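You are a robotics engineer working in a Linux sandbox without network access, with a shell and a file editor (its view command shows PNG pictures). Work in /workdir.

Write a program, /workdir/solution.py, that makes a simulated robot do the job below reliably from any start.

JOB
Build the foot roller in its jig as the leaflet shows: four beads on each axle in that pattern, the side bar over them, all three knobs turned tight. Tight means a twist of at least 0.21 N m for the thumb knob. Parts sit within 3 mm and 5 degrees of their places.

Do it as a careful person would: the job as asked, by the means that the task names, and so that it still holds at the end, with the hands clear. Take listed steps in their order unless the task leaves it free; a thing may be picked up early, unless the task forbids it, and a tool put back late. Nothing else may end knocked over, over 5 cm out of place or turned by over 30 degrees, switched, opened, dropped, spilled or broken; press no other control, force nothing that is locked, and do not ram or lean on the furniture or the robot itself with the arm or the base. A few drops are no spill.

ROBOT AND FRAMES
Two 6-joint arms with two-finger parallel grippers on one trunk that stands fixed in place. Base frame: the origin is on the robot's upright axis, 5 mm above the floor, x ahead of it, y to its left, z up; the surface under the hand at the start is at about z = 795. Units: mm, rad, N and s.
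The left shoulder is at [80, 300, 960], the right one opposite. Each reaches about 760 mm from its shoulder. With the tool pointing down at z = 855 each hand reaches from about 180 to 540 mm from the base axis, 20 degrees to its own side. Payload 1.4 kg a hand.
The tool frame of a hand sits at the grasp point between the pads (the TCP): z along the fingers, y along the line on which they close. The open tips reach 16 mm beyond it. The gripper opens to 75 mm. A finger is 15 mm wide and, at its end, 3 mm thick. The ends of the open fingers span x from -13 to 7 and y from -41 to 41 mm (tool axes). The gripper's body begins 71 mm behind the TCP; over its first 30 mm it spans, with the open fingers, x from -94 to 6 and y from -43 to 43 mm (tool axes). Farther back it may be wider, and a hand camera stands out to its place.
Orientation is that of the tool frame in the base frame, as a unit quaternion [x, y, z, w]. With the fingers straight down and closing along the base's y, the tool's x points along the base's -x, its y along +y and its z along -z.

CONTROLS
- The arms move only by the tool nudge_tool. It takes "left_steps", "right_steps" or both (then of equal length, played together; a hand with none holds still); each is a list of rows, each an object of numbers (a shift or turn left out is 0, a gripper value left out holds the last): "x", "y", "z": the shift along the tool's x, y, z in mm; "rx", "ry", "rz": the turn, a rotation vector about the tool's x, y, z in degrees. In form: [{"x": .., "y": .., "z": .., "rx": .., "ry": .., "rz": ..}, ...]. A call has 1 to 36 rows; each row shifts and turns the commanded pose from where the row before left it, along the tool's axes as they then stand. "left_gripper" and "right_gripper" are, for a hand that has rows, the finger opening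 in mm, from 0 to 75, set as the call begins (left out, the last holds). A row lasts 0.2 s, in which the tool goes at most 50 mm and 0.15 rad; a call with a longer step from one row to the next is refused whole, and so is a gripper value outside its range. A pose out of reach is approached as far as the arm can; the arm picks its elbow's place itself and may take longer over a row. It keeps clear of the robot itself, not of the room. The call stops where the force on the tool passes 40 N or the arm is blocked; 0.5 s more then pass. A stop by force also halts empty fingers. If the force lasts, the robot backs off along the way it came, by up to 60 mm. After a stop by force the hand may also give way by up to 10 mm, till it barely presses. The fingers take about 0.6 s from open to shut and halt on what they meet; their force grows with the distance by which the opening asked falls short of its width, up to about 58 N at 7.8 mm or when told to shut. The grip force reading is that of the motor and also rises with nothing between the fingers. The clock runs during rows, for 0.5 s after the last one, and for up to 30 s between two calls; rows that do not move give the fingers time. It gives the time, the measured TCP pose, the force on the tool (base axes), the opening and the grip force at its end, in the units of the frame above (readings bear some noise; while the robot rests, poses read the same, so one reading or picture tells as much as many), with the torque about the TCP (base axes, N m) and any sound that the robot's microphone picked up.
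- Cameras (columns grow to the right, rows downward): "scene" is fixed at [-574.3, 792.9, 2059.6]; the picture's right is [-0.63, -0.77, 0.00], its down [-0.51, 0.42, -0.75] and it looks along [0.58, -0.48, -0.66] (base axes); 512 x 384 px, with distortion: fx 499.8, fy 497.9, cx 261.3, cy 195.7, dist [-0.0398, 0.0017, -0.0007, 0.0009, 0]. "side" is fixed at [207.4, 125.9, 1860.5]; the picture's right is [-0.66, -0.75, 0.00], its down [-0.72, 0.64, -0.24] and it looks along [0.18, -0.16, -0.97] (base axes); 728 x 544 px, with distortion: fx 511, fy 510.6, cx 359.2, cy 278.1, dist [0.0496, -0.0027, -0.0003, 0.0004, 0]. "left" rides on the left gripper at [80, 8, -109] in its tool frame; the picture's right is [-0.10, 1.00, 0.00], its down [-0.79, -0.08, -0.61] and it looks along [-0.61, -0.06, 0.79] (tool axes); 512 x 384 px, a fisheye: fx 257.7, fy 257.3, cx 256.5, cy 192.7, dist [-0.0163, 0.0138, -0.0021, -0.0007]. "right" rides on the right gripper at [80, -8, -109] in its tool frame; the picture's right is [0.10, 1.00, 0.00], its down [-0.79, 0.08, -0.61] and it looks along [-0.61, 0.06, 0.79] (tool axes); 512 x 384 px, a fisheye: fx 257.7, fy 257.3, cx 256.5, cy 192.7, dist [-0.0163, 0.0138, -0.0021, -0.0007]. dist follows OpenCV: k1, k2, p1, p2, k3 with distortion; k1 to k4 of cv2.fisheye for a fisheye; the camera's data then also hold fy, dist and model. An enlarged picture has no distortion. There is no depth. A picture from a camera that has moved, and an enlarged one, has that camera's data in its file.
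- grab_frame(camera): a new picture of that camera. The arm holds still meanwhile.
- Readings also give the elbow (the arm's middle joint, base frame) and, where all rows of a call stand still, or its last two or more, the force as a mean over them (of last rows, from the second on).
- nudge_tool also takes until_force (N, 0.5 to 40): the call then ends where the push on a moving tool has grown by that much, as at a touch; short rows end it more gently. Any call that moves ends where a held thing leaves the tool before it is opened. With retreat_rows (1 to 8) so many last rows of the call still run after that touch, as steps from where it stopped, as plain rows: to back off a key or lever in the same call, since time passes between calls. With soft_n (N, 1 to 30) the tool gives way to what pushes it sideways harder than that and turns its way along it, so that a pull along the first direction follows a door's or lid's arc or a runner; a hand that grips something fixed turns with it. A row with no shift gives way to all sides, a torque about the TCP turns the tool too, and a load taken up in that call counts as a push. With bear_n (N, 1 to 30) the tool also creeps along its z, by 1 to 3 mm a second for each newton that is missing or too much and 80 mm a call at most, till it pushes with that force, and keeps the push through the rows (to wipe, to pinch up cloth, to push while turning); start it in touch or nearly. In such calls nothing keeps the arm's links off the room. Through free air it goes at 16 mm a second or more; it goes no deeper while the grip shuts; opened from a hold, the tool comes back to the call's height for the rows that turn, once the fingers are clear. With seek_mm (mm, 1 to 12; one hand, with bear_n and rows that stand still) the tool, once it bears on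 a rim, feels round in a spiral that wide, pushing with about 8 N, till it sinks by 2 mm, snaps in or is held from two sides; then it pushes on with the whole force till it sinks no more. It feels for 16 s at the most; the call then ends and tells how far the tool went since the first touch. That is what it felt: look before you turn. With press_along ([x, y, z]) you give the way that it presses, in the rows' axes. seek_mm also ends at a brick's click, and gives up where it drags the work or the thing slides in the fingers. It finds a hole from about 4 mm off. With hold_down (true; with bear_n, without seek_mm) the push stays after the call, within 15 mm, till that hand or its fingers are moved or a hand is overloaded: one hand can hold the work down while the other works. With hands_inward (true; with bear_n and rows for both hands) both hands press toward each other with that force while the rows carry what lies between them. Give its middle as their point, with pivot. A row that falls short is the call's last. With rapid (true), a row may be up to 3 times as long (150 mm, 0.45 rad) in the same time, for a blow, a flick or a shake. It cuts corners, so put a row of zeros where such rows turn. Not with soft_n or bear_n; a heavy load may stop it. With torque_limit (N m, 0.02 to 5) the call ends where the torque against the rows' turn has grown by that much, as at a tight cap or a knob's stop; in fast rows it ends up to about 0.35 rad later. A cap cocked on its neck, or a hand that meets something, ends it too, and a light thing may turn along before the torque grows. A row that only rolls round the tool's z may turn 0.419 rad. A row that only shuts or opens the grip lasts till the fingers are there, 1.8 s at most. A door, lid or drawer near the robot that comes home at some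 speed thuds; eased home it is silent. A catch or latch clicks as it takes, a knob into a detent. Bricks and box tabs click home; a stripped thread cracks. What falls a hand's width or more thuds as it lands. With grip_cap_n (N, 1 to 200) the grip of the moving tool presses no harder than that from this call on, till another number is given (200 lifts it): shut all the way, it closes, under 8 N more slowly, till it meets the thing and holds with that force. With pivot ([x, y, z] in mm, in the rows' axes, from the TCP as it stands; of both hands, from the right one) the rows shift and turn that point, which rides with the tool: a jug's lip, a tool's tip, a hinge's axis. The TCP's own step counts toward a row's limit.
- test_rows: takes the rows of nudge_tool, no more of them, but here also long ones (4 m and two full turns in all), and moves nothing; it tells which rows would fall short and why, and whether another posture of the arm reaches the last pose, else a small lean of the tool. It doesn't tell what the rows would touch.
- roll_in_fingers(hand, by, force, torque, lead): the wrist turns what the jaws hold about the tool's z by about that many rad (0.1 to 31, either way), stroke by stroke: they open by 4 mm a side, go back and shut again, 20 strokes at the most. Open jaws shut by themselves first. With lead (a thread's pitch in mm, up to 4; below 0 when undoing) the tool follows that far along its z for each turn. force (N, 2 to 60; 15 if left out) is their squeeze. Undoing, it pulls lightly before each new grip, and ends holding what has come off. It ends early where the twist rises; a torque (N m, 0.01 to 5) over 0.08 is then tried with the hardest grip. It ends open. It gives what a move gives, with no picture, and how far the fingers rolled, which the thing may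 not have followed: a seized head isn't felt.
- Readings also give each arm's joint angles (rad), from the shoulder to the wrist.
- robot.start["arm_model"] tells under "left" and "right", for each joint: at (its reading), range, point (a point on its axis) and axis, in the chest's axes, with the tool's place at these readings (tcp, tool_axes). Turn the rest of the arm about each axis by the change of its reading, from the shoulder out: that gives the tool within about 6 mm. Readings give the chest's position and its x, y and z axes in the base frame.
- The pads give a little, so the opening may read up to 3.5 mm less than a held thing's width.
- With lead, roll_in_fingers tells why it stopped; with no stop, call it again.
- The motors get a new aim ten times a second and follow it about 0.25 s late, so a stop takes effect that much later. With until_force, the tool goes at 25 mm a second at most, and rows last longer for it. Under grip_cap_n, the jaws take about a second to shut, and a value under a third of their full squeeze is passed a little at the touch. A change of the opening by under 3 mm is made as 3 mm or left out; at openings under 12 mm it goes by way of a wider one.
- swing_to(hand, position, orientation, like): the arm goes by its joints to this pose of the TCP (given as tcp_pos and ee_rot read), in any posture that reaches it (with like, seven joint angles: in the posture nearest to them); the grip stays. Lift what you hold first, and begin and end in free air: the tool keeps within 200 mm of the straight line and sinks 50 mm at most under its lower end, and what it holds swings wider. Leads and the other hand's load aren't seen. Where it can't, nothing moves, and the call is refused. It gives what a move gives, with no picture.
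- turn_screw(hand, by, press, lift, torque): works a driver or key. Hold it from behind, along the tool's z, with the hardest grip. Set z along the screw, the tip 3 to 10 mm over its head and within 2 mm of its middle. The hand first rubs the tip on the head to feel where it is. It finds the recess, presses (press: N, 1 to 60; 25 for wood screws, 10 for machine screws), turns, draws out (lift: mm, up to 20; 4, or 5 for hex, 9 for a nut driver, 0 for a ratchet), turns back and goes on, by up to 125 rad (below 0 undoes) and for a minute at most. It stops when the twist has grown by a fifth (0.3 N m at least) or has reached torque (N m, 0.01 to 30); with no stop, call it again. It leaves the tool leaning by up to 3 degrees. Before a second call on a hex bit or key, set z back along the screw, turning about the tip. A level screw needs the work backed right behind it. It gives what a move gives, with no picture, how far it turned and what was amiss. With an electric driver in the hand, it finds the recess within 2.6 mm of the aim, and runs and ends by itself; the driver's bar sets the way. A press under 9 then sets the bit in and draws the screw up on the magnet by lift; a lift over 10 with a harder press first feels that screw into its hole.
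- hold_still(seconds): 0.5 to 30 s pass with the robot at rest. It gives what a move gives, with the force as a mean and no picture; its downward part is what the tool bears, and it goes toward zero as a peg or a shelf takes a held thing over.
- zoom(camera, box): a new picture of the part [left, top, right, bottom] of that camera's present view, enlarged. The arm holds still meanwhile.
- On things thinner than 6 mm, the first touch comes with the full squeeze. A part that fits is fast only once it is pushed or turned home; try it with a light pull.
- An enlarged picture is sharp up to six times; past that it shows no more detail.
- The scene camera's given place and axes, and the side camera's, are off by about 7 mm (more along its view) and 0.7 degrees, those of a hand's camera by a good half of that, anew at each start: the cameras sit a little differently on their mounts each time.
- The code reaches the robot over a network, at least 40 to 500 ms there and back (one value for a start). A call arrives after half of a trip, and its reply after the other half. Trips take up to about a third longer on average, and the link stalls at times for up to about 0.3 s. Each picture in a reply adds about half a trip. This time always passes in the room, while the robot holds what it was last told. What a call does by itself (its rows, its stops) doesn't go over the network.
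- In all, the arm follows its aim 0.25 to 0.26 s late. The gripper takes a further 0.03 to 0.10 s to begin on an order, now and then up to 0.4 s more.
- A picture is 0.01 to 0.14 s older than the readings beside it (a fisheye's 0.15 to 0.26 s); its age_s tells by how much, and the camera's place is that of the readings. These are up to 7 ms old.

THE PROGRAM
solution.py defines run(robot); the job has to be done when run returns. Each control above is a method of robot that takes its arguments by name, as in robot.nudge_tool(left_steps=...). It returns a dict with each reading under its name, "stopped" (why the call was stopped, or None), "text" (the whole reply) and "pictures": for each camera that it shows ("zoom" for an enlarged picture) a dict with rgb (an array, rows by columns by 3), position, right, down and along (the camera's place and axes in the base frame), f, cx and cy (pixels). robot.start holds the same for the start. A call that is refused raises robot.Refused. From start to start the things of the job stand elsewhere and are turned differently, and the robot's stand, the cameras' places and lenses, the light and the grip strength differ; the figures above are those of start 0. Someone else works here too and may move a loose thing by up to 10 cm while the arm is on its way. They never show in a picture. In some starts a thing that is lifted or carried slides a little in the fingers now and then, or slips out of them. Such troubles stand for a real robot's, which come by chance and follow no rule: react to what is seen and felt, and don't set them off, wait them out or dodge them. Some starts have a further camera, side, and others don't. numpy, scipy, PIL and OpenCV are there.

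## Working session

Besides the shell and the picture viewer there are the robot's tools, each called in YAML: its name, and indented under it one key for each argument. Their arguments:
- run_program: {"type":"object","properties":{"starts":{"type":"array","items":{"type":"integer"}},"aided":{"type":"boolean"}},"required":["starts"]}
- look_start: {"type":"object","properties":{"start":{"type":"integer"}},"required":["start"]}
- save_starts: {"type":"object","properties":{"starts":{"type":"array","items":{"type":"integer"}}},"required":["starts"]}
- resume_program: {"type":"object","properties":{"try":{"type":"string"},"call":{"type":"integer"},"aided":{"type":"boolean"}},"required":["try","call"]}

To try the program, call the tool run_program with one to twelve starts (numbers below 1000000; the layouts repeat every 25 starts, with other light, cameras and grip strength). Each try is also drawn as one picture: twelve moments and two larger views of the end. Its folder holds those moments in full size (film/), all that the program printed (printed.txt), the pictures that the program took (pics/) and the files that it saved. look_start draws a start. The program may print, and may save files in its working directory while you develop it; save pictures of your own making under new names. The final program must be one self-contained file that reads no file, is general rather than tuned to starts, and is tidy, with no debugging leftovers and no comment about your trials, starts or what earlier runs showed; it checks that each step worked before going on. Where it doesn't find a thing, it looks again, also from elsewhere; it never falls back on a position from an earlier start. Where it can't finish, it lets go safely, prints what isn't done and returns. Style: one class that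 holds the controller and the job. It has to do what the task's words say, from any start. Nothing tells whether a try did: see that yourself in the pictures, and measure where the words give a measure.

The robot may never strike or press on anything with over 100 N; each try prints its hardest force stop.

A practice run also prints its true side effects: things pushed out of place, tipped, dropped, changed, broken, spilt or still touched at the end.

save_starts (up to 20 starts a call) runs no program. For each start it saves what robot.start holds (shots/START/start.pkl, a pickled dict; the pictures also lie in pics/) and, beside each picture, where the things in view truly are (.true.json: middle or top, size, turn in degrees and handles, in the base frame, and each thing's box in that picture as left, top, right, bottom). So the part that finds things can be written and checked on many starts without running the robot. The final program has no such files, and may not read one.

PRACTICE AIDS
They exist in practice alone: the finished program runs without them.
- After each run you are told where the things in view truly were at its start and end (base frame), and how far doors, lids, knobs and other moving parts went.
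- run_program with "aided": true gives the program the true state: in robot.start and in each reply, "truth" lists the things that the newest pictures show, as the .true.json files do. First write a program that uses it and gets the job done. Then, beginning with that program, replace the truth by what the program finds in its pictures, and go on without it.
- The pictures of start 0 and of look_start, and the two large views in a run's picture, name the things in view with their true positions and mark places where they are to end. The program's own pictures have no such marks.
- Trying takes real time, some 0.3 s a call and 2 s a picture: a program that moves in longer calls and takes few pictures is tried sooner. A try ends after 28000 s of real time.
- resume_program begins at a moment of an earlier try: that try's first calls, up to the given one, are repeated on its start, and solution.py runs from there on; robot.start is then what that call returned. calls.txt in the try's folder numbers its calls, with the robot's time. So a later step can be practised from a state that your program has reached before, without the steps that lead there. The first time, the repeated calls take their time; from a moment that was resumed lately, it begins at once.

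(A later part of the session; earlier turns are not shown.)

run_program:
  starts: [1,2,3,4,5,6,7,8,9,12,22,23]
  aided: true

```text
start 1: the program ran to its end; ended at 2194 s after 994 calls; force stops 0; side effects: none; picture: runs/023_start1/film.png
truly, at the start (base frame, mm): grooved roller bead middle [411.0, -191.0, 830.0], turned -89.0 degrees; knobbly roller bead middle [474.0, 114.0, 830.0], turned -156.0 degrees; knobbly roller bead middle [317.0, -299.0, 830.0], turned -48.0 degrees; grooved roller bead middle [554.0, 191.0, 826.0], turned -168.0 degrees; smooth roller bead middle [487.0, 268.0, 830.0], turned -48.0 degrees; grooved roller bead middle [402.0, -338.0, 826.0], turned -41.0 degrees; grooved roller bead middle [410.0, 284.0, 827.0], turned -68.0 degrees; smooth roller bead middle [499.0, -277.0, 830.0], turned 157.0 degrees; grooved roller bead middle [344.0, -204.0, 830.0], turned 35.0 degrees; knobbly roller bead middle [491.0, -189.0, 830.0], turned -89.0 degrees; knobbly roller bead middle [397.0, 118.0, 830.0], turned -176.0 degrees; grooved roller bead middle [339.0, 218.0, 830.0], turned 65.0 degrees; roller side bar middle [370.0, -27.0, 833.0], turned -89.0 degrees; thumb knob middle [256.0, 48.0, 821.0], turned 75.0 degrees; thumb knob middle [278.0, -118.0, 828.0], turned -151.0 degrees; thumb knob middle [304.0, 132.0, 828.0], turned -37.0 degrees
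truly, at the end (base frame, mm): grooved roller bead middle [469.0, -85.0, 924.0], turned -52.0 degrees; knobbly roller bead middle [467.0, 35.0, 898.0], turned -126.0 degrees; knobbly roller bead middle [470.0, -85.0, 872.0], turned -12.0 degrees; grooved roller bead middle [467.0, 35.0, 846.0], turned 147.0 degrees; smooth roller bead middle [468.0, -24.0, 846.0], turned -53.0 degrees; grooved roller bead middle [468.0, -25.0, 872.0], turned 28.0 degrees; grooved roller bead middle [468.0, -25.0, 898.0], turned 167.0 degrees; smooth roller bead middle [468.0, -25.0, 924.0], turned -162.0 degrees; grooved roller bead middle [469.0, -85.0, 846.0], turned 56.0 degrees; knobbly roller bead middle [470.0, -85.0, 898.0], turned -64.0 degrees; knobbly roller bead middle [467.0, 35.0, 872.0], turned 160.0 degrees; grooved roller bead middle [375.0, 199.0, 838.0], turned 66.0 degrees; roller side bar middle [370.0, -27.0, 833.0], turned -89.0 degrees; thumb knob middle [256.0, 48.0, 821.0], turned 75.0 degrees; thumb knob middle [278.0, -118.0, 828.0], turned -151.0 degrees; thumb knob middle [304.0, 132.0, 828.0], turned -37.0 degrees
Looking again, as the grooved bead isn't where it was seen.
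Looking again, as the grooved bead left the fingers.
Looking again, as no grooved bead is seen where a hand can take it.
Looking again, as no grooved bead is seen where a hand can take it.
Looking again, as no grooved bead is seen where a hand can take it.
Looking again, as the grooved bead isn't where it was seen.
Looking again, as no grooved bead is seen where a hand can take it.
Looking again, as the grooved bead isn't where it was seen.
Not done, as the grooved bead could not be put in its place. Still missing: grooved bead, side bar, thumb knob, thumb knob, thumb knob

start 2: the program ran to its end; ended at 1186 s after 621 calls; force stops 0; side effects: none; picture: runs/023_start2/film.png
truly, at the start (base frame, mm): grooved roller bead middle [392.0, -250.0, 824.0], turned 37.0 degrees; knobbly roller bead middle [350.0, 71.0, 824.0], turned -25.0 degrees; knobbly roller bead middle [298.0, -381.0, 822.0], turned -155.0 degrees; grooved roller bead middle [270.0, 32.0, 824.0], turned -131.0 degrees; smooth roller bead middle [284.0, 214.0, 815.0], turned -11.0 degrees; grooved roller bead middle [428.0, -369.0, 824.0], turned 153.0 degrees; grooved roller bead middle [390.0, 244.0, 815.0], turned 1.0 degrees; smooth roller bead middle [531.0, -350.0, 824.0], turned 81.0 degrees; grooved roller bead middle [285.0, -246.0, 822.0], turned 148.0 degrees; knobbly roller bead middle [436.0, 79.0, 824.0], turned -17.0 degrees; knobbly roller bead middle [307.0, -131.0, 824.0], turned 136.0 degrees; grooved roller bead middle [472.0, 194.0, 824.0], turned 98.0 degrees; roller side bar middle [374.0, -101.0, 827.0], turned -84.0 degrees; thumb knob middle [308.0, -34.0, 823.0], turned 82.0 degrees; thumb knob middle [542.0, 92.0, 814.0], turned -87.0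 degrees; thumb knob middle [330.0, -305.0, 823.0], turned -134.0 degrees
truly, at the end (base frame, mm): grooved roller bead middle [472.0, -91.0, 866.0], turned 45.0 degrees; knobbly roller bead middle [466.0, -30.0, 866.0], turned -40.0 degrees; knobbly roller bead middle [466.0, -31.0, 892.0], turned 1.0 degrees; grooved roller bead middle [478.0, -151.0, 918.0], turned -147.0 degrees; smooth roller bead middle [472.0, -91.0, 918.0], turned 18.0 degrees; grooved roller bead middle [478.0, -150.0, 840.0], turned -149.0 degrees; grooved roller bead middle [466.0, -31.0, 840.0], turned -40.0 degrees; smooth roller bead middle [472.0, -91.0, 840.0], turned 107.0 degrees; grooved roller bead middle [466.0, -31.0, 918.0], turned -132.0 degrees; knobbly roller bead middle [478.0, -150.0, 866.0], turned -20.0 degrees; knobbly roller bead middle [478.0, -150.0, 892.0], turned 139.0 degrees; grooved roller bead middle [473.0, -90.0, 892.0], turned 53.0 degrees; roller side bar middle [472.0, -91.0, 941.0], turned -84.0 degrees; thumb knob middle [478.0, -150.0, 966.0], turned -59.0 degrees; thumb knob middle [466.0, -31.0, 966.0], turned -116.0 degrees; thumb knob middle [472.0, -91.0, 966.0], turned -153.0 degrees
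The foot roller is built and its three knobs are tight.

start 3: the program ran to its end; ended at 1084 s after 553 calls; force stops 0; side effects: none; picture: runs/023_start3/film.png
truly, at the start (base frame, mm): grooved roller bead middle [532.0, -321.0, 827.0], turned 86.0 degrees; knobbly roller bead middle [569.0, -98.0, 822.0], turned -7.0 degrees; knobbly roller bead middle [297.0, -328.0, 827.0], turned 43.0 degrees; grooved roller bead middle [337.0, 130.0, 827.0], turned 175.0 degrees; smooth roller bead middle [408.0, 271.0, 818.0], turned -112.0 degrees; grooved roller bead middle [451.0, -348.0, 827.0], turned 57.0 degrees; grooved roller bead middle [271.0, 180.0, 824.0], turned 111.0 degrees; smooth roller bead middle [363.0, -421.0, 818.0], turned 40.0 degrees; grooved roller bead middle [337.0, -223.0, 827.0], turned -90.0 degrees; knobbly roller bead middle [560.0, -223.0, 824.0], turned 150.0 degrees; knobbly roller bead middle [272.0, 36.0, 824.0], turned 60.0 degrees; grooved roller bead middle [320.0, 250.0, 824.0], turned -180.0 degrees; roller side bar middle [378.0, -58.0, 830.0], turned -90.0 degrees; thumb knob middle [546.0, 49.0, 825.0], turned -102.0 degrees; thumb knob middle [265.0, 104.0, 816.0], turned 9.0 degrees; thumb knob middle [405.0, -191.0, 825.0], turned 178.0 degrees
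truly, at the end (base frame, mm): grooved roller bead middle [477.0, -118.0, 843.0], turned 133.0 degrees; knobbly roller bead middle [477.0, -118.0, 895.0], turned -5.0 degrees; knobbly roller bead middle [477.0, -117.0, 869.0], turned 134.0 degrees; grooved roller bead middle [476.0, 2.0, 843.0], turned 165.0 degrees; smooth roller bead middle [477.0, -58.0, 921.0], turned -92.0 degrees; grooved roller bead middle [476.0, -58.0, 895.0], turned 121.0 degrees; grooved roller bead middle [476.0, 2.0, 921.0], turned -5.0 degrees; smooth roller bead middle [477.0, -58.0, 843.0], turned 76.0 degrees; grooved roller bead middle [477.0, -58.0, 869.0], turned -35.0 degrees; knobbly roller bead middle [477.0, 3.0, 869.0], turned 158.0 degrees; knobbly roller bead middle [476.0, 3.0, 895.0], turned 167.0 degrees; grooved roller bead middle [477.0, -118.0, 921.0], turned 62.0 degrees; roller side bar middle [477.0, -58.0, 943.0], turned -89.0 degrees; thumb knob middle [476.0, 2.0, 969.0], turned -110.0 degrees; thumb knob middle [477.0, -118.0, 969.0], turned -81.0 degrees; thumb knob middle [477.0, -58.0, 969.0], turned 118.0 degrees
The foot roller is built and its three knobs are tight.

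start 4: the program ran to its end; ended at 1148 s after 634 calls; force stops 0; side effects: none; picture: runs/023_start4/film.png
truly, at the start (base frame, mm): grooved roller bead middle [558.0, -298.0, 817.0], turned 175.0 degrees; knobbly roller bead middle [573.0, 121.0, 820.0], turned -65.0 degrees; knobbly roller bead middle [339.0, -346.0, 818.0], turned -29.0 degrees; grooved roller bead middle [401.0, 127.0, 820.0], turned -11.0 degrees; smooth roller bead middle [388.0, 246.0, 820.0], turned -112.0 degrees; grooved roller bead middle [414.0, -285.0, 820.0], turned -97.0 degrees; grooved roller bead middle [480.0, 328.0, 811.0], turned -2.0 degrees; smooth roller bead middle [473.0, -327.0, 820.0], turned 39.0 degrees; grooved roller bead middle [315.0, 130.0, 817.0], turned 12.0 degrees; knobbly roller bead middle [554.0, -193.0, 820.0], turned -13.0 degrees; knobbly roller bead middle [493.0, 88.0, 820.0], turned 156.0 degrees; grooved roller bead middle [565.0, 207.0, 820.0], turned 62.0 degrees; roller side bar middle [413.0, -49.0, 823.0], turned 85.0 degrees; thumb knob middle [326.0, 55.0, 819.0], turned 50.0 degrees; thumb knob middle [333.0, -34.0, 819.0], turned -97.0 degrees; thumb knob middle [301.0, -196.0, 819.0], turned 79.0 degrees
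truly, at the end (base frame, mm): grooved roller bead middle [494.0, -114.0, 836.0], turned -135.0 degrees; knobbly roller bead middle [509.0, 6.0, 862.0], turned -99.0 degrees; knobbly roller bead middle [494.0, -113.0, 862.0], turned 89.0 degrees; grooved roller bead middle [501.0, -54.0, 888.0], turned -12.0 degrees; smooth roller bead middle [502.0, -54.0, 836.0], turned -123.0 degrees; grooved roller bead middle [502.0, -54.0, 862.0], turned -46.0 degrees; grooved roller bead middle [509.0, 5.0, 914.0], turned -55.0 degrees; smooth roller bead middle [501.0, -54.0, 914.0], turned 88.0 degrees; grooved roller bead middle [494.0, -114.0, 914.0], turned -92.0 degrees; knobbly roller bead middle [494.0, -113.0, 888.0], turned 57.0 degrees; knobbly roller bead middle [509.0, 6.0, 888.0], turned 178.0 degrees; grooved roller bead middle [509.0, 5.0, 836.0], turned 26.0 degrees; roller side bar middle [501.0, -54.0, 937.0], turned 83.0 degrees; thumb knob middle [509.0, 6.0, 962.0], turned -15.0 degrees; thumb knob middle [502.0, -54.0, 962.0], turned -169.0 degrees; thumb knob middle [494.0, -114.0, 962.0], turned 1.0 degrees
Looking again, as the knobbly bead isn't where it was seen.
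The foot roller is built and its three knobs are tight.

start 5: the program ran to its end; ended at 2050 s after 1065 calls; force stops 0; side effects: none; picture: runs/023_start5/film.png
truly, at the start (base frame, mm): grooved roller bead middle [492.0, -212.0, 822.0], turned -90.0 degrees; knobbly roller bead middle [637.0, 105.0, 819.0], turned -80.0 degrees; knobbly roller bead middle [358.0, -333.0, 822.0], turned 84.0 degrees; grooved roller bead middle [413.0, 118.0, 822.0], turned -90.0 degrees; smooth roller bead middle [569.0, 220.0, 822.0], turned 172.0 degrees; grooved roller bead middle [486.0, -393.0, 813.0], turned 105.0 degrees; grooved roller bead middle [538.0, 301.0, 813.0], turned 153.0 degrees; smooth roller bead middle [572.0, -288.0, 822.0], turned -90.0 degrees; grooved roller bead middle [350.0, -227.0, 820.0], turned -73.0 degrees; knobbly roller bead middle [367.0, -115.0, 822.0], turned 108.0 degrees; knobbly roller bead middle [537.0, 119.0, 822.0], turned -150.0 degrees; grooved roller bead middle [355.0, 258.0, 818.0], turned 85.0 degrees; roller side bar middle [455.0, -47.0, 825.0], turned -90.0 degrees; thumb knob middle [347.0, -7.0, 811.0], turned -2.0 degrees; thumb knob middle [347.0, 106.0, 812.0], turned 67.0 degrees; thumb knob middle [495.0, -270.0, 820.0], turned -89.0 degrees
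truly, at the end (base frame, mm): grooved roller bead middle [553.0, -47.0, 890.0], turned -128.0 degrees; knobbly roller bead middle [554.0, 13.0, 890.0], turned -122.0 degrees; knobbly roller bead middle [553.0, -107.0, 890.0], turned 132.0 degrees; grooved roller bead middle [554.0, -107.0, 838.0], turned -90.0 degrees; smooth roller bead middle [553.0, -47.0, 916.0], turned 158.0 degrees; grooved roller bead middle [554.0, -47.0, 864.0], turned 114.0 degrees; grooved roller bead middle [554.0, 13.0, 838.0], turned 117.0 degrees; smooth roller bead middle [554.0, -47.0, 838.0], turned -80.0 degrees; grooved roller bead middle [553.0, 13.0, 916.0], turned -122.0 degrees; knobbly roller bead middle [554.0, -107.0, 864.0], turned 120.0 degrees; knobbly roller bead middle [554.0, 12.0, 864.0], turned -170.0 degrees; grooved roller bead middle [553.0, -108.0, 916.0], turned 49.0 degrees; roller side bar middle [553.0, -48.0, 938.0], turned -90.0 degrees; thumb knob middle [553.0, -107.0, 963.0], turned -52.0 degrees; thumb knob middle [347.0, 106.0, 812.0], turned 67.0 degrees; thumb knob middle [554.0, -47.0, 963.0], turned -109.0 degrees
Looking again, as no thumb knob is seen where a hand can take it.
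Looking again, as no thumb knob is seen where a hand can take it.
Looking again, as no thumb knob is seen where a hand can take it.
Looking again, as no thumb knob is seen where a hand can take it.
Looking again, as no thumb knob is seen where a hand can take it.
Looking again, as no thumb knob is seen where a hand can take it.
Not done, as the thumb knob could not be put in its place. Still missing: thumb knob

start 6: the program ran to its end; ended at 1669 s after 837 calls; force stops 0; side effects: none; picture: runs/023_start6/film.png
truly, at the start (base frame, mm): grooved roller bead middle [356.0, -307.0, 828.0], turned 160.0 degrees; knobbly roller bead middle [558.0, -151.0, 824.0], turned 142.0 degrees; knobbly roller bead middle [397.0, -383.0, 828.0], turned -3.0 degrees; grooved roller bead middle [562.0, 138.0, 826.0], turned -14.0 degrees; smooth roller bead middle [271.0, 202.0, 824.0], turned 82.0 degrees; grooved roller bead middle [355.0, -484.0, 819.0], turned -80.0 degrees; grooved roller bead middle [251.0, 127.0, 819.0], turned -92.0 degrees; smooth roller bead middle [264.0, -412.0, 825.0], turned 176.0 degrees; grooved roller bead middle [554.0, -288.0, 824.0], turned -86.0 degrees; knobbly roller bead middle [603.0, -373.0, 819.0], turned 135.0 degrees; knobbly roller bead middle [543.0, -17.0, 828.0], turned -28.0 degrees; grooved roller bead middle [455.0, 250.0, 819.0], turned 86.0 degrees; roller side bar middle [371.0, -107.0, 831.0], turned -92.0 degrees; thumb knob middle [313.0, 1.0, 827.0], turned -135.0 degrees; thumb knob middle [422.0, 75.0, 827.0], turned -114.0 degrees; thumb knob middle [368.0, 27.0, 827.0], turned -18.0 degrees
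truly, at the end (base frame, mm): grooved roller bead middle [469.0, -110.0, 870.0], turned 174.0 degrees; knobbly roller bead middle [467.0, -171.0, 896.0], turned 155.0 degrees; knobbly roller bead middle [466.0, -170.0, 870.0], turned 54.0 degrees; grooved roller bead middle [471.0, -50.0, 844.0], turned -38.0 degrees; smooth roller bead middle [271.0, 202.0, 824.0], turned 82.0 degrees; grooved roller bead middle [469.0, -110.0, 896.0], turned -9.0 degrees; grooved roller bead middle [251.0, 127.0, 819.0], turned -92.0 degrees; smooth roller bead middle [469.0, -111.0, 844.0], turned -76.0 degrees; grooved roller bead middle [466.0, -171.0, 844.0], turned -51.0 degrees; knobbly roller bead middle [471.0, -50.0, 870.0], turned -153.0 degrees; knobbly roller bead middle [541.0, -19.0, 828.0], turned -31.0 degrees; grooved roller bead middle [455.0, 250.0, 819.0], turned 86.0 degrees; roller side bar middle [371.0, -107.0, 831.0], turned -92.0 degrees; thumb knob middle [313.0, 1.0, 827.0], turned -135.0 degrees; thumb knob middle [422.0, 75.0, 827.0], turned -114.0 degrees; thumb knob middle [368.0, 27.0, 827.0], turned -18.0 degrees
Looking again, as the knobbly bead left the fingers.
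Looking again, as the fingers missed the knobbly bead.
Looking again, as the knobbly bead isn't where it was seen.
Looking again, as the knobbly bead isn't where it was seen.
Looking again, as no knobbly bead is seen where a hand can take it.
Looking again, as no knobbly bead is seen where a hand can take it.
Looking again, as the knobbly bead isn't where it was seen.
Not done, as the knobbly bead could not be put in its place. Still missing: knobbly bead, smooth bead, grooved bead, grooved bead, side bar, thumb knob, thumb knob, thumb knob

start 7: the program ran to its end; ended at 1236 s after 635 calls; force stops 0; side effects: none; picture: runs/023_start7/film.png
truly, at the start (base frame, mm): grooved roller bead middle [337.0, -196.0, 817.0], turned -93.0 degrees; knobbly roller bead middle [619.0, 30.0, 814.0], turned -90.0 degrees; knobbly roller bead middle [506.0, -403.0, 817.0], turned -126.0 degrees; grooved roller bead middle [343.0, 22.0, 817.0], turned 26.0 degrees; smooth roller bead middle [494.0, 138.0, 817.0], turned -22.0 degrees; grooved roller bead middle [295.0, -403.0, 813.0], turned 109.0 degrees; grooved roller bead middle [563.0, 146.0, 817.0], turned 106.0 degrees; smooth roller bead middle [358.0, -468.0, 808.0], turned -96.0 degrees; grooved roller bead middle [519.0, -310.0, 817.0], turned -12.0 degrees; knobbly roller bead middle [589.0, -409.0, 815.0], turned 131.0 degrees; knobbly roller bead middle [525.0, 23.0, 817.0], turned -101.0 degrees; grooved roller bead middle [434.0, 267.0, 808.0], turned 143.0 degrees; roller side bar middle [426.0, -113.0, 820.0], turned -94.0 degrees; thumb knob middle [354.0, -290.0, 816.0], turned -68.0 degrees; thumb knob middle [460.0, 23.0, 816.0], turned -84.0 degrees; thumb knob middle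 [411.0, 42.0, 816.0], turned -96.0 degrees
truly, at the end (base frame, mm): grooved roller bead middle [524.0, -119.0, 885.0], turned -56.0 degrees; knobbly roller bead middle [528.0, -60.0, 885.0], turned -130.0 degrees; knobbly roller bead middle [520.0, -180.0, 859.0], turned -70.0 degrees; grooved roller bead middle [524.0, -119.0, 859.0], turned -23.0 degrees; smooth roller bead middle [524.0, -120.0, 911.0], turned -18.0 degrees; grooved roller bead middle [520.0, -179.0, 911.0], turned -150.0 degrees; grooved roller bead middle [527.0, -59.0, 911.0], turned 67.0 degrees; smooth roller bead middle [524.0, -119.0, 833.0], turned -57.0 degrees; grooved roller bead middle [520.0, -180.0, 833.0], turned 9.0 degrees; knobbly roller bead middle [520.0, -179.0, 885.0], turned 178.0 degrees; knobbly roller bead middle [527.0, -60.0, 859.0], turned -71.0 degrees; grooved roller bead middle [528.0, -59.0, 833.0], turned 95.0 degrees; roller side bar middle [523.0, -119.0, 934.0], turned -93.0 degrees; thumb knob middle [524.0, -119.0, 959.0], turned -101.0 degrees; thumb knob middle [527.0, -59.0, 959.0], turned -140.0 degrees; thumb knob middle [520.0, -179.0, 959.0], turned 163.0 degrees
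Looking again, as the thumb knob lies too far askew in the fingers.
The foot roller is built and its three knobs are tight.

start 8: the program ran to its end; ended at 1497 s after 752 calls; force stops 0; side effects: fr roller02 on the floor; picture: runs/023_start8/film.png
truly, at the start (base frame, mm): grooved roller bead middle [235.0, -99.0, 812.0], turned 42.0 degrees; knobbly roller bead middle [495.0, 165.0, 814.0], turned 92.0 degrees; knobbly roller bead middle [225.0, -243.0, 809.0], turned 49.0 degrees; grooved roller bead middle [258.0, 167.0, 814.0], turned -172.0 degrees; smooth roller bead middle [417.0, 241.0, 814.0], turned -48.0 degrees; grooved roller bead middle [328.0, -328.0, 810.0], turned 148.0 degrees; grooved roller bead middle [271.0, 293.0, 811.0], turned -79.0 degrees; smooth roller bead middle [424.0, -326.0, 810.0], turned 42.0 degrees; grooved roller bead middle [305.0, -183.0, 814.0], turned 100.0 degrees; knobbly roller bead middle [525.0, -242.0, 810.0], turned -86.0 degrees; knobbly roller bead middle [375.0, 151.0, 814.0], turned -90.0 degrees; grooved roller bead middle [349.0, 248.0, 814.0], turned 1.0 degrees; roller side bar middle [338.0, -14.0, 817.0], turned -90.0 degrees; thumb knob middle [501.0, 78.0, 812.0], turned 67.0 degrees; thumb knob middle [409.0, -142.0, 812.0], turned -170.0 degrees; thumb knob middle [224.0, -174.0, 806.0], turned -91.0 degrees
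truly, at the end (base frame, mm): grooved roller bead middle [235.0, -99.0, 812.0], turned 42.0 degrees; knobbly roller bead middle [435.0, 47.0, 856.0], turned 76.0 degrees; knobbly roller bead middle [843.0, -1218.0, 13.0], turned 88.0 degrees; grooved roller bead middle [258.0, 167.0, 814.0], turned -172.0 degrees; smooth roller bead middle [417.0, 241.0, 814.0], turned -48.0 degrees; grooved roller bead middle [437.0, -73.0, 830.0], turned -92.0 degrees; grooved roller bead middle [436.0, -14.0, 856.0], turned 141.0 degrees; smooth roller bead middle [436.0, -14.0, 830.0], turned 136.0 degrees; grooved roller bead middle [435.0, -14.0, 882.0], turned 130.0 degrees; knobbly roller bead middle [437.0, -73.0, 856.0], turned -70.0 degrees; knobbly roller bead middle [436.0, -73.0, 882.0], turned -125.0 degrees; grooved roller bead middle [435.0, 47.0, 830.0], turned -17.0 degrees; roller side bar middle [338.0, -14.0, 817.0], turned -90.0 degrees; thumb knob middle [501.0, 78.0, 812.0], turned 67.0 degrees; thumb knob middle [409.0, -142.0, 812.0], turned -170.0 degrees; thumb knob middle [224.0, -174.0, 806.0], turned -91.0 degrees
Looking again, as the knobbly bead left the fingers.
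Looking again, as no knobbly bead is seen where a hand can take it.
Looking again, as no knobbly bead is seen where a hand can take it.
Looking again, as no knobbly bead is seen where a hand can take it.
Looking again, as no knobbly bead is seen where a hand can take it.
Looking again, as no knobbly bead is seen where a hand can take it.
Not done, as the knobbly bead could not be put in its place. Still missing: knobbly bead, smooth bead, grooved bead, grooved bead, side bar, thumb knob, thumb knob, thumb knob

start 9: the program ran to its end; ended at 1225 s after 719 calls; force stops 0; side effects: none; picture: runs/023_start9/film.png
truly, at the start (base frame, mm): grooved roller bead middle [421.0, -221.0, 817.0], turned -95.0 degrees; knobbly roller bead middle [564.0, 103.0, 817.0], turned 47.0 degrees; knobbly roller bead middle [334.0, -288.0, 817.0], turned -95.0 degrees; grooved roller bead middle [317.0, -143.0, 817.0], turned -112.0 degrees; smooth roller bead middle [552.0, 210.0, 817.0], turned 175.0 degrees; grooved roller bead middle [303.0, -361.0, 813.0], turned 45.0 degrees; grooved roller bead middle [418.0, 194.0, 817.0], turned -96.0 degrees; smooth roller bead middle [494.0, -303.0, 817.0], turned -95.0 degrees; grooved roller bead middle [295.0, -221.0, 817.0], turned -102.0 degrees; knobbly roller bead middle [588.0, -11.0, 814.0], turned 156.0 degrees; knobbly roller bead middle [450.0, 108.0, 817.0], turned -95.0 degrees; grooved roller bead middle [304.0, 179.0, 813.0], turned 153.0 degrees; roller side bar middle [397.0, -53.0, 820.0], turned -95.0 degrees; thumb knob middle [363.0, 128.0, 816.0], turned 31.0 degrees; thumb knob middle [292.0, 71.0, 808.0], turned 111.0 degrees; thumb knob middle [328.0, -37.0, 816.0], turned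 48.0 degrees
truly, at the end (base frame, mm): grooved roller bead middle [490.0, -122.0, 833.0], turned -81.0 degrees; knobbly roller bead middle [501.0, -2.0, 859.0], turned 22.0 degrees; knobbly roller bead middle [490.0, -122.0, 885.0], turned -66.0 degrees; grooved roller bead middle [495.0, -61.0, 859.0], turned -83.0 degrees; smooth roller bead middle [495.0, -61.0, 911.0], turned 117.0 degrees; grooved roller bead middle [495.0, -62.0, 885.0], turned -170.0 degrees; grooved roller bead middle [500.0, -1.0, 833.0], turned -119.0 degrees; smooth roller bead middle [495.0, -61.0, 833.0], turned -20.0 degrees; grooved roller bead middle [490.0, -121.0, 911.0], turned -90.0 degrees; knobbly roller bead middle [500.0, -2.0, 885.0], turned 151.0 degrees; knobbly roller bead middle [490.0, -122.0, 859.0], turned -99.0 degrees; grooved roller bead middle [500.0, -1.0, 911.0], turned 177.0 degrees; roller side bar middle [495.0, -62.0, 934.0], turned -95.0 degrees; thumb knob middle [490.0, -121.0, 959.0], turned -62.0 degrees; thumb knob middle [500.0, -2.0, 959.0], turned -91.0 degrees; thumb knob middle [495.0, -62.0, 959.0], turned -25.0 degrees
Looking again, as no thumb knob is seen where a hand can take it.
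The foot roller is built and its three knobs are tight.

start 12: the program ran to its end; ended at 1910 s after 965 calls; force stops 0; side effects: none; picture: runs/023_start12/film.png
truly, at the start (base frame, mm): grooved roller bead middle [444.0, -184.0, 832.0], turned -62.0 degrees; knobbly roller bead middle [636.0, 151.0, 832.0], turned -114.0 degrees; knobbly roller bead middle [475.0, -375.0, 823.0], turned 4.0 degrees; grooved roller bead middle [619.0, 248.0, 832.0], turned 168.0 degrees; smooth roller bead middle [523.0, 417.0, 823.0], turned -18.0 degrees; grooved roller bead middle [469.0, -281.0, 832.0], turned -6.0 degrees; grooved roller bead middle [531.0, 342.0, 823.0], turned -140.0 degrees; smooth roller bead middle [331.0, -213.0, 828.0], turned -137.0 degrees; grooved roller bead middle [381.0, -106.0, 832.0], turned -75.0 degrees; knobbly roller bead middle [630.0, -148.0, 829.0], turned 22.0 degrees; knobbly roller bead middle [505.0, 174.0, 832.0], turned -93.0 degrees; grooved roller bead middle [460.0, 325.0, 828.0], turned 104.0 degrees; roller side bar middle [457.0, 12.0, 835.0], turned -93.0 degrees; thumb knob middle [363.0, 43.0, 830.0], turned 32.0 degrees; thumb knob middle [398.0, 155.0, 830.0], turned 52.0 degrees; thumb knob middle [548.0, -171.0, 830.0], turned 64.0 degrees
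truly, at the end (base frame, mm): grooved roller bead middle [557.0, 6.0, 874.0], turned -33.0 degrees; knobbly roller bead middle [645.0, 149.0, 831.0], turned -115.0 degrees; knobbly roller bead middle [553.0, -54.0, 874.0], turned 61.0 degrees; grooved roller bead middle [559.0, 66.0, 848.0], turned 130.0 degrees; smooth roller bead middle [556.0, 6.0, 848.0], turned -48.0 degrees; grooved roller bead middle [552.0, -54.0, 848.0], turned 42.0 degrees; grooved roller bead middle [531.0, 342.0, 823.0], turned -140.0 degrees; smooth roller bead middle [331.0, -213.0, 828.0], turned -137.0 degrees; grooved roller bead middle [557.0, 5.0, 900.0], turned -39.0 degrees; knobbly roller bead middle [553.0, -54.0, 900.0], turned 55.0 degrees; knobbly roller bead middle [559.0, 65.0, 874.0], turned -116.0 degrees; grooved roller bead middle [460.0, 326.0, 828.0], turned 104.0 degrees; roller side bar middle [458.0, 12.0, 835.0], turned -93.0 degrees; thumb knob middle [363.0, 43.0, 830.0], turned 32.0 degrees; thumb knob middle [398.0, 155.0, 830.0], turned 52.0 degrees; thumb knob middle [548.0, -171.0, 830.0], turned 64.0 degrees
Looking again, as the knobbly bead left the fingers.
Looking again, as the knobbly bead left the fingers.
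Looking again, as no knobbly bead is seen where a hand can take it.
Looking again, as no knobbly bead is seen where a hand can take it.
Looking again, as no knobbly bead is seen where a hand can take it.
Looking again, as no knobbly bead is seen where a hand can take it.
Looking again, as no knobbly bead is seen where a hand can take it.
Not done, as the knobbly bead could not be put in its place. Still missing: knobbly bead, smooth bead, grooved bead, grooved bead, side bar, thumb knob, thumb knob, thumb knob

start 22: the program ran to its end; ended at 1294 s after 691 calls; force stops 0; side effects: none; picture: runs/023_start22/film.png
truly, at the start (base frame, mm): grooved roller bead middle [557.0, -83.0, 815.0], turned 29.0 degrees; knobbly roller bead middle [512.0, 264.0, 818.0], turned -132.0 degrees; knobbly roller bead middle [307.0, -170.0, 818.0], turned -77.0 degrees; grooved roller bead middle [405.0, 245.0, 818.0], turned 90.0 degrees; smooth roller bead middle [373.0, 415.0, 809.0], turned 132.0 degrees; grooved roller bead middle [329.0, -315.0, 809.0], turned 104.0 degrees; grooved roller bead middle [289.0, 313.0, 818.0], turned -113.0 degrees; smooth roller bead middle [403.0, -217.0, 818.0], turned -162.0 degrees; grooved roller bead middle [264.0, 128.0, 818.0], turned -68.0 degrees; knobbly roller bead middle [302.0, -105.0, 818.0], turned 109.0 degrees; knobbly roller bead middle [500.0, 362.0, 818.0], turned -139.0 degrees; grooved roller bead middle [382.0, 302.0, 818.0], turned -86.0 degrees; roller side bar middle [377.0, 59.0, 821.0], turned -93.0 degrees; thumb knob middle [252.0, 234.0, 817.0], turned -20.0 degrees; thumb knob middle [398.0, -76.0, 817.0], turned 38.0 degrees; thumb knob middle [292.0, 63.0, 817.0], turned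 -56.0 degrees
truly, at the end (base frame, mm): grooved roller bead middle [464.0, 8.0, 834.0], turned 68.0 degrees; knobbly roller bead middle [455.0, 128.0, 860.0], turned -163.0 degrees; knobbly roller bead middle [465.0, 8.0, 886.0], turned -67.0 degrees; grooved roller bead middle [460.0, 67.0, 860.0], turned 37.0 degrees; smooth roller bead middle [460.0, 68.0, 834.0], turned 106.0 degrees; grooved roller bead middle [465.0, 8.0, 912.0], turned 151.0 degrees; grooved roller bead middle [455.0, 128.0, 912.0], turned -146.0 degrees; smooth roller bead middle [460.0, 67.0, 912.0], turned -118.0 degrees; grooved roller bead middle [460.0, 67.0, 886.0], turned -57.0 degrees; knobbly roller bead middle [465.0, 8.0, 860.0], turned 89.0 degrees; knobbly roller bead middle [455.0, 128.0, 886.0], turned 140.0 degrees; grooved roller bead middle [455.0, 127.0, 834.0], turned -98.0 degrees; roller side bar middle [459.0, 68.0, 935.0], turned -86.0 degrees; thumb knob middle [455.0, 128.0, 960.0], turned -91.0 degrees; thumb knob middle [460.0, 68.0, 960.0], turned 7.0 degrees; thumb knob middle [465.0, 8.0, 960.0], turned -128.0 degrees
Looking again, as the smooth bead isn't where it was seen.
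The foot roller is built and its three knobs are tight.

start 23: the program ran to its end; ended at 2230 s after 1168 calls; force stops 0; side effects: none; picture: runs/023_start23/film.png
truly, at the start (base frame, mm): grooved roller bead middle [530.0, -203.0, 820.0], turned -86.0 degrees; knobbly roller bead middle [647.0, 232.0, 816.0], turned 104.0 degrees; knobbly roller bead middle [454.0, -342.0, 820.0], turned 55.0 degrees; grooved roller bead middle [387.0, 120.0, 820.0], turned 115.0 degrees; smooth roller bead middle [540.0, 219.0, 820.0], turned -107.0 degrees; grooved roller bead middle [516.0, -280.0, 820.0], turned 96.0 degrees; grooved roller bead middle [366.0, 232.0, 820.0], turned -87.0 degrees; smooth roller bead middle [628.0, -303.0, 820.0], turned -25.0 degrees; grooved roller bead middle [390.0, -240.0, 818.0], turned -62.0 degrees; knobbly roller bead middle [679.0, -180.0, 815.0], turned 89.0 degrees; knobbly roller bead middle [650.0, 138.0, 817.0], turned 7.0 degrees; grooved roller bead middle [487.0, 298.0, 811.0], turned -76.0 degrees; roller side bar middle [442.0, -131.0, 815.0], turned -2.0 degrees; thumb knob middle [404.0, 20.0, 818.0], turned -86.0 degrees; thumb knob middle [386.0, -27.0, 818.0], turned 80.0 degrees; thumb knob middle [475.0, 150.0, 818.0], turned 12.0 degrees
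truly, at the end (base frame, mm): grooved roller bead middle [577.0, -34.0, 888.0], turned -115.0 degrees; knobbly roller bead middle [573.0, 26.0, 862.0], turned 54.0 degrees; knobbly roller bead middle [582.0, -94.0, 862.0], turned 100.0 degrees; grooved roller bead middle [582.0, -94.0, 836.0], turned 106.0 degrees; smooth roller bead middle [578.0, -34.0, 914.0], turned -76.0 degrees; grooved roller bead middle [578.0, -34.0, 862.0], turned 95.0 degrees; grooved roller bead middle [574.0, 26.0, 836.0], turned -128.0 degrees; smooth roller bead middle [578.0, -34.0, 836.0], turned -44.0 degrees; grooved roller bead middle [582.0, -94.0, 914.0], turned -90.0 degrees; knobbly roller bead middle [582.0, -94.0, 888.0], turned 121.0 degrees; knobbly roller bead middle [573.0, 26.0, 888.0], turned -37.0 degrees; grooved roller bead middle [573.0, 25.0, 914.0], turned -125.0 degrees; roller side bar middle [577.0, -34.0, 936.0], turned -86.0 degrees; thumb knob middle [577.0, -34.0, 961.0], turned -139.0 degrees; thumb knob middle [532.0, 2.0, 818.0], turned 118.0 degrees; thumb knob middle [582.0, -94.0, 961.0], turned -52.0 degrees
Looking again, as the smooth bead left the fingers.
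Looking again, as the thumb knob left the fingers.
Looking again, as no thumb knob is seen where a hand can take it.
Looking again, as the fingers missed the thumb knob.
Looking again, as no thumb knob is seen where a hand can take it.
Looking again, as the thumb knob isn't where it was seen.
Looking again, as no thumb knob is seen where a hand can take it.
Looking again, as no thumb knob is seen where a hand can take it.
Not done, as the thumb knob could not be put in its place. Still missing: thumb knob
```

```bash
cd /workdir; ls; wc -l src/*.py dev/x_*.py; cat dev/mk.sh; ls runs | tail -30
```

```text
dev
pics
runs
shots
solution.py
src
start0
v
   384 src/a_geom.py
   120 src/b_shapes.py
   118 src/c_sight.py
   204 src/d_find.py
   205 src/e_plan.py
   495 src/f_job.py
    45 dev/x_a.py
    63 dev/x_b.py
    65 dev/x_c.py
    29 dev/x_d.py
   113 dev/x_dev.py
    71 dev/x_e.py
    65 dev/x_f.py
    20 dev/x_fric.py
     2 dev/x_j.py
     5 dev/x_k.py
    14 dev/x_survey.py
  2018 total
#!/bin/bash
cd /workdir; if [ -z "$1" ]; then cat src/*.py > solution.py; else cat src/*.py dev/x_dev.py dev/x_$1.py > solution.py; fi; python3 -c "import solution"
010_start0
011_start1
011_start12
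011_start23
011_start5
011_start8
012_start0
012_start12
013_start0
014_start0
015_start0
016_start0
017_start0
018_start0
019_start0
020_start0
021_start0
022_start0
023_start1
023_start12
023_start2
023_start22
023_start23
023_start3
023_start4
023_start5
023_start6
023_start7
023_start8
023_start9
```

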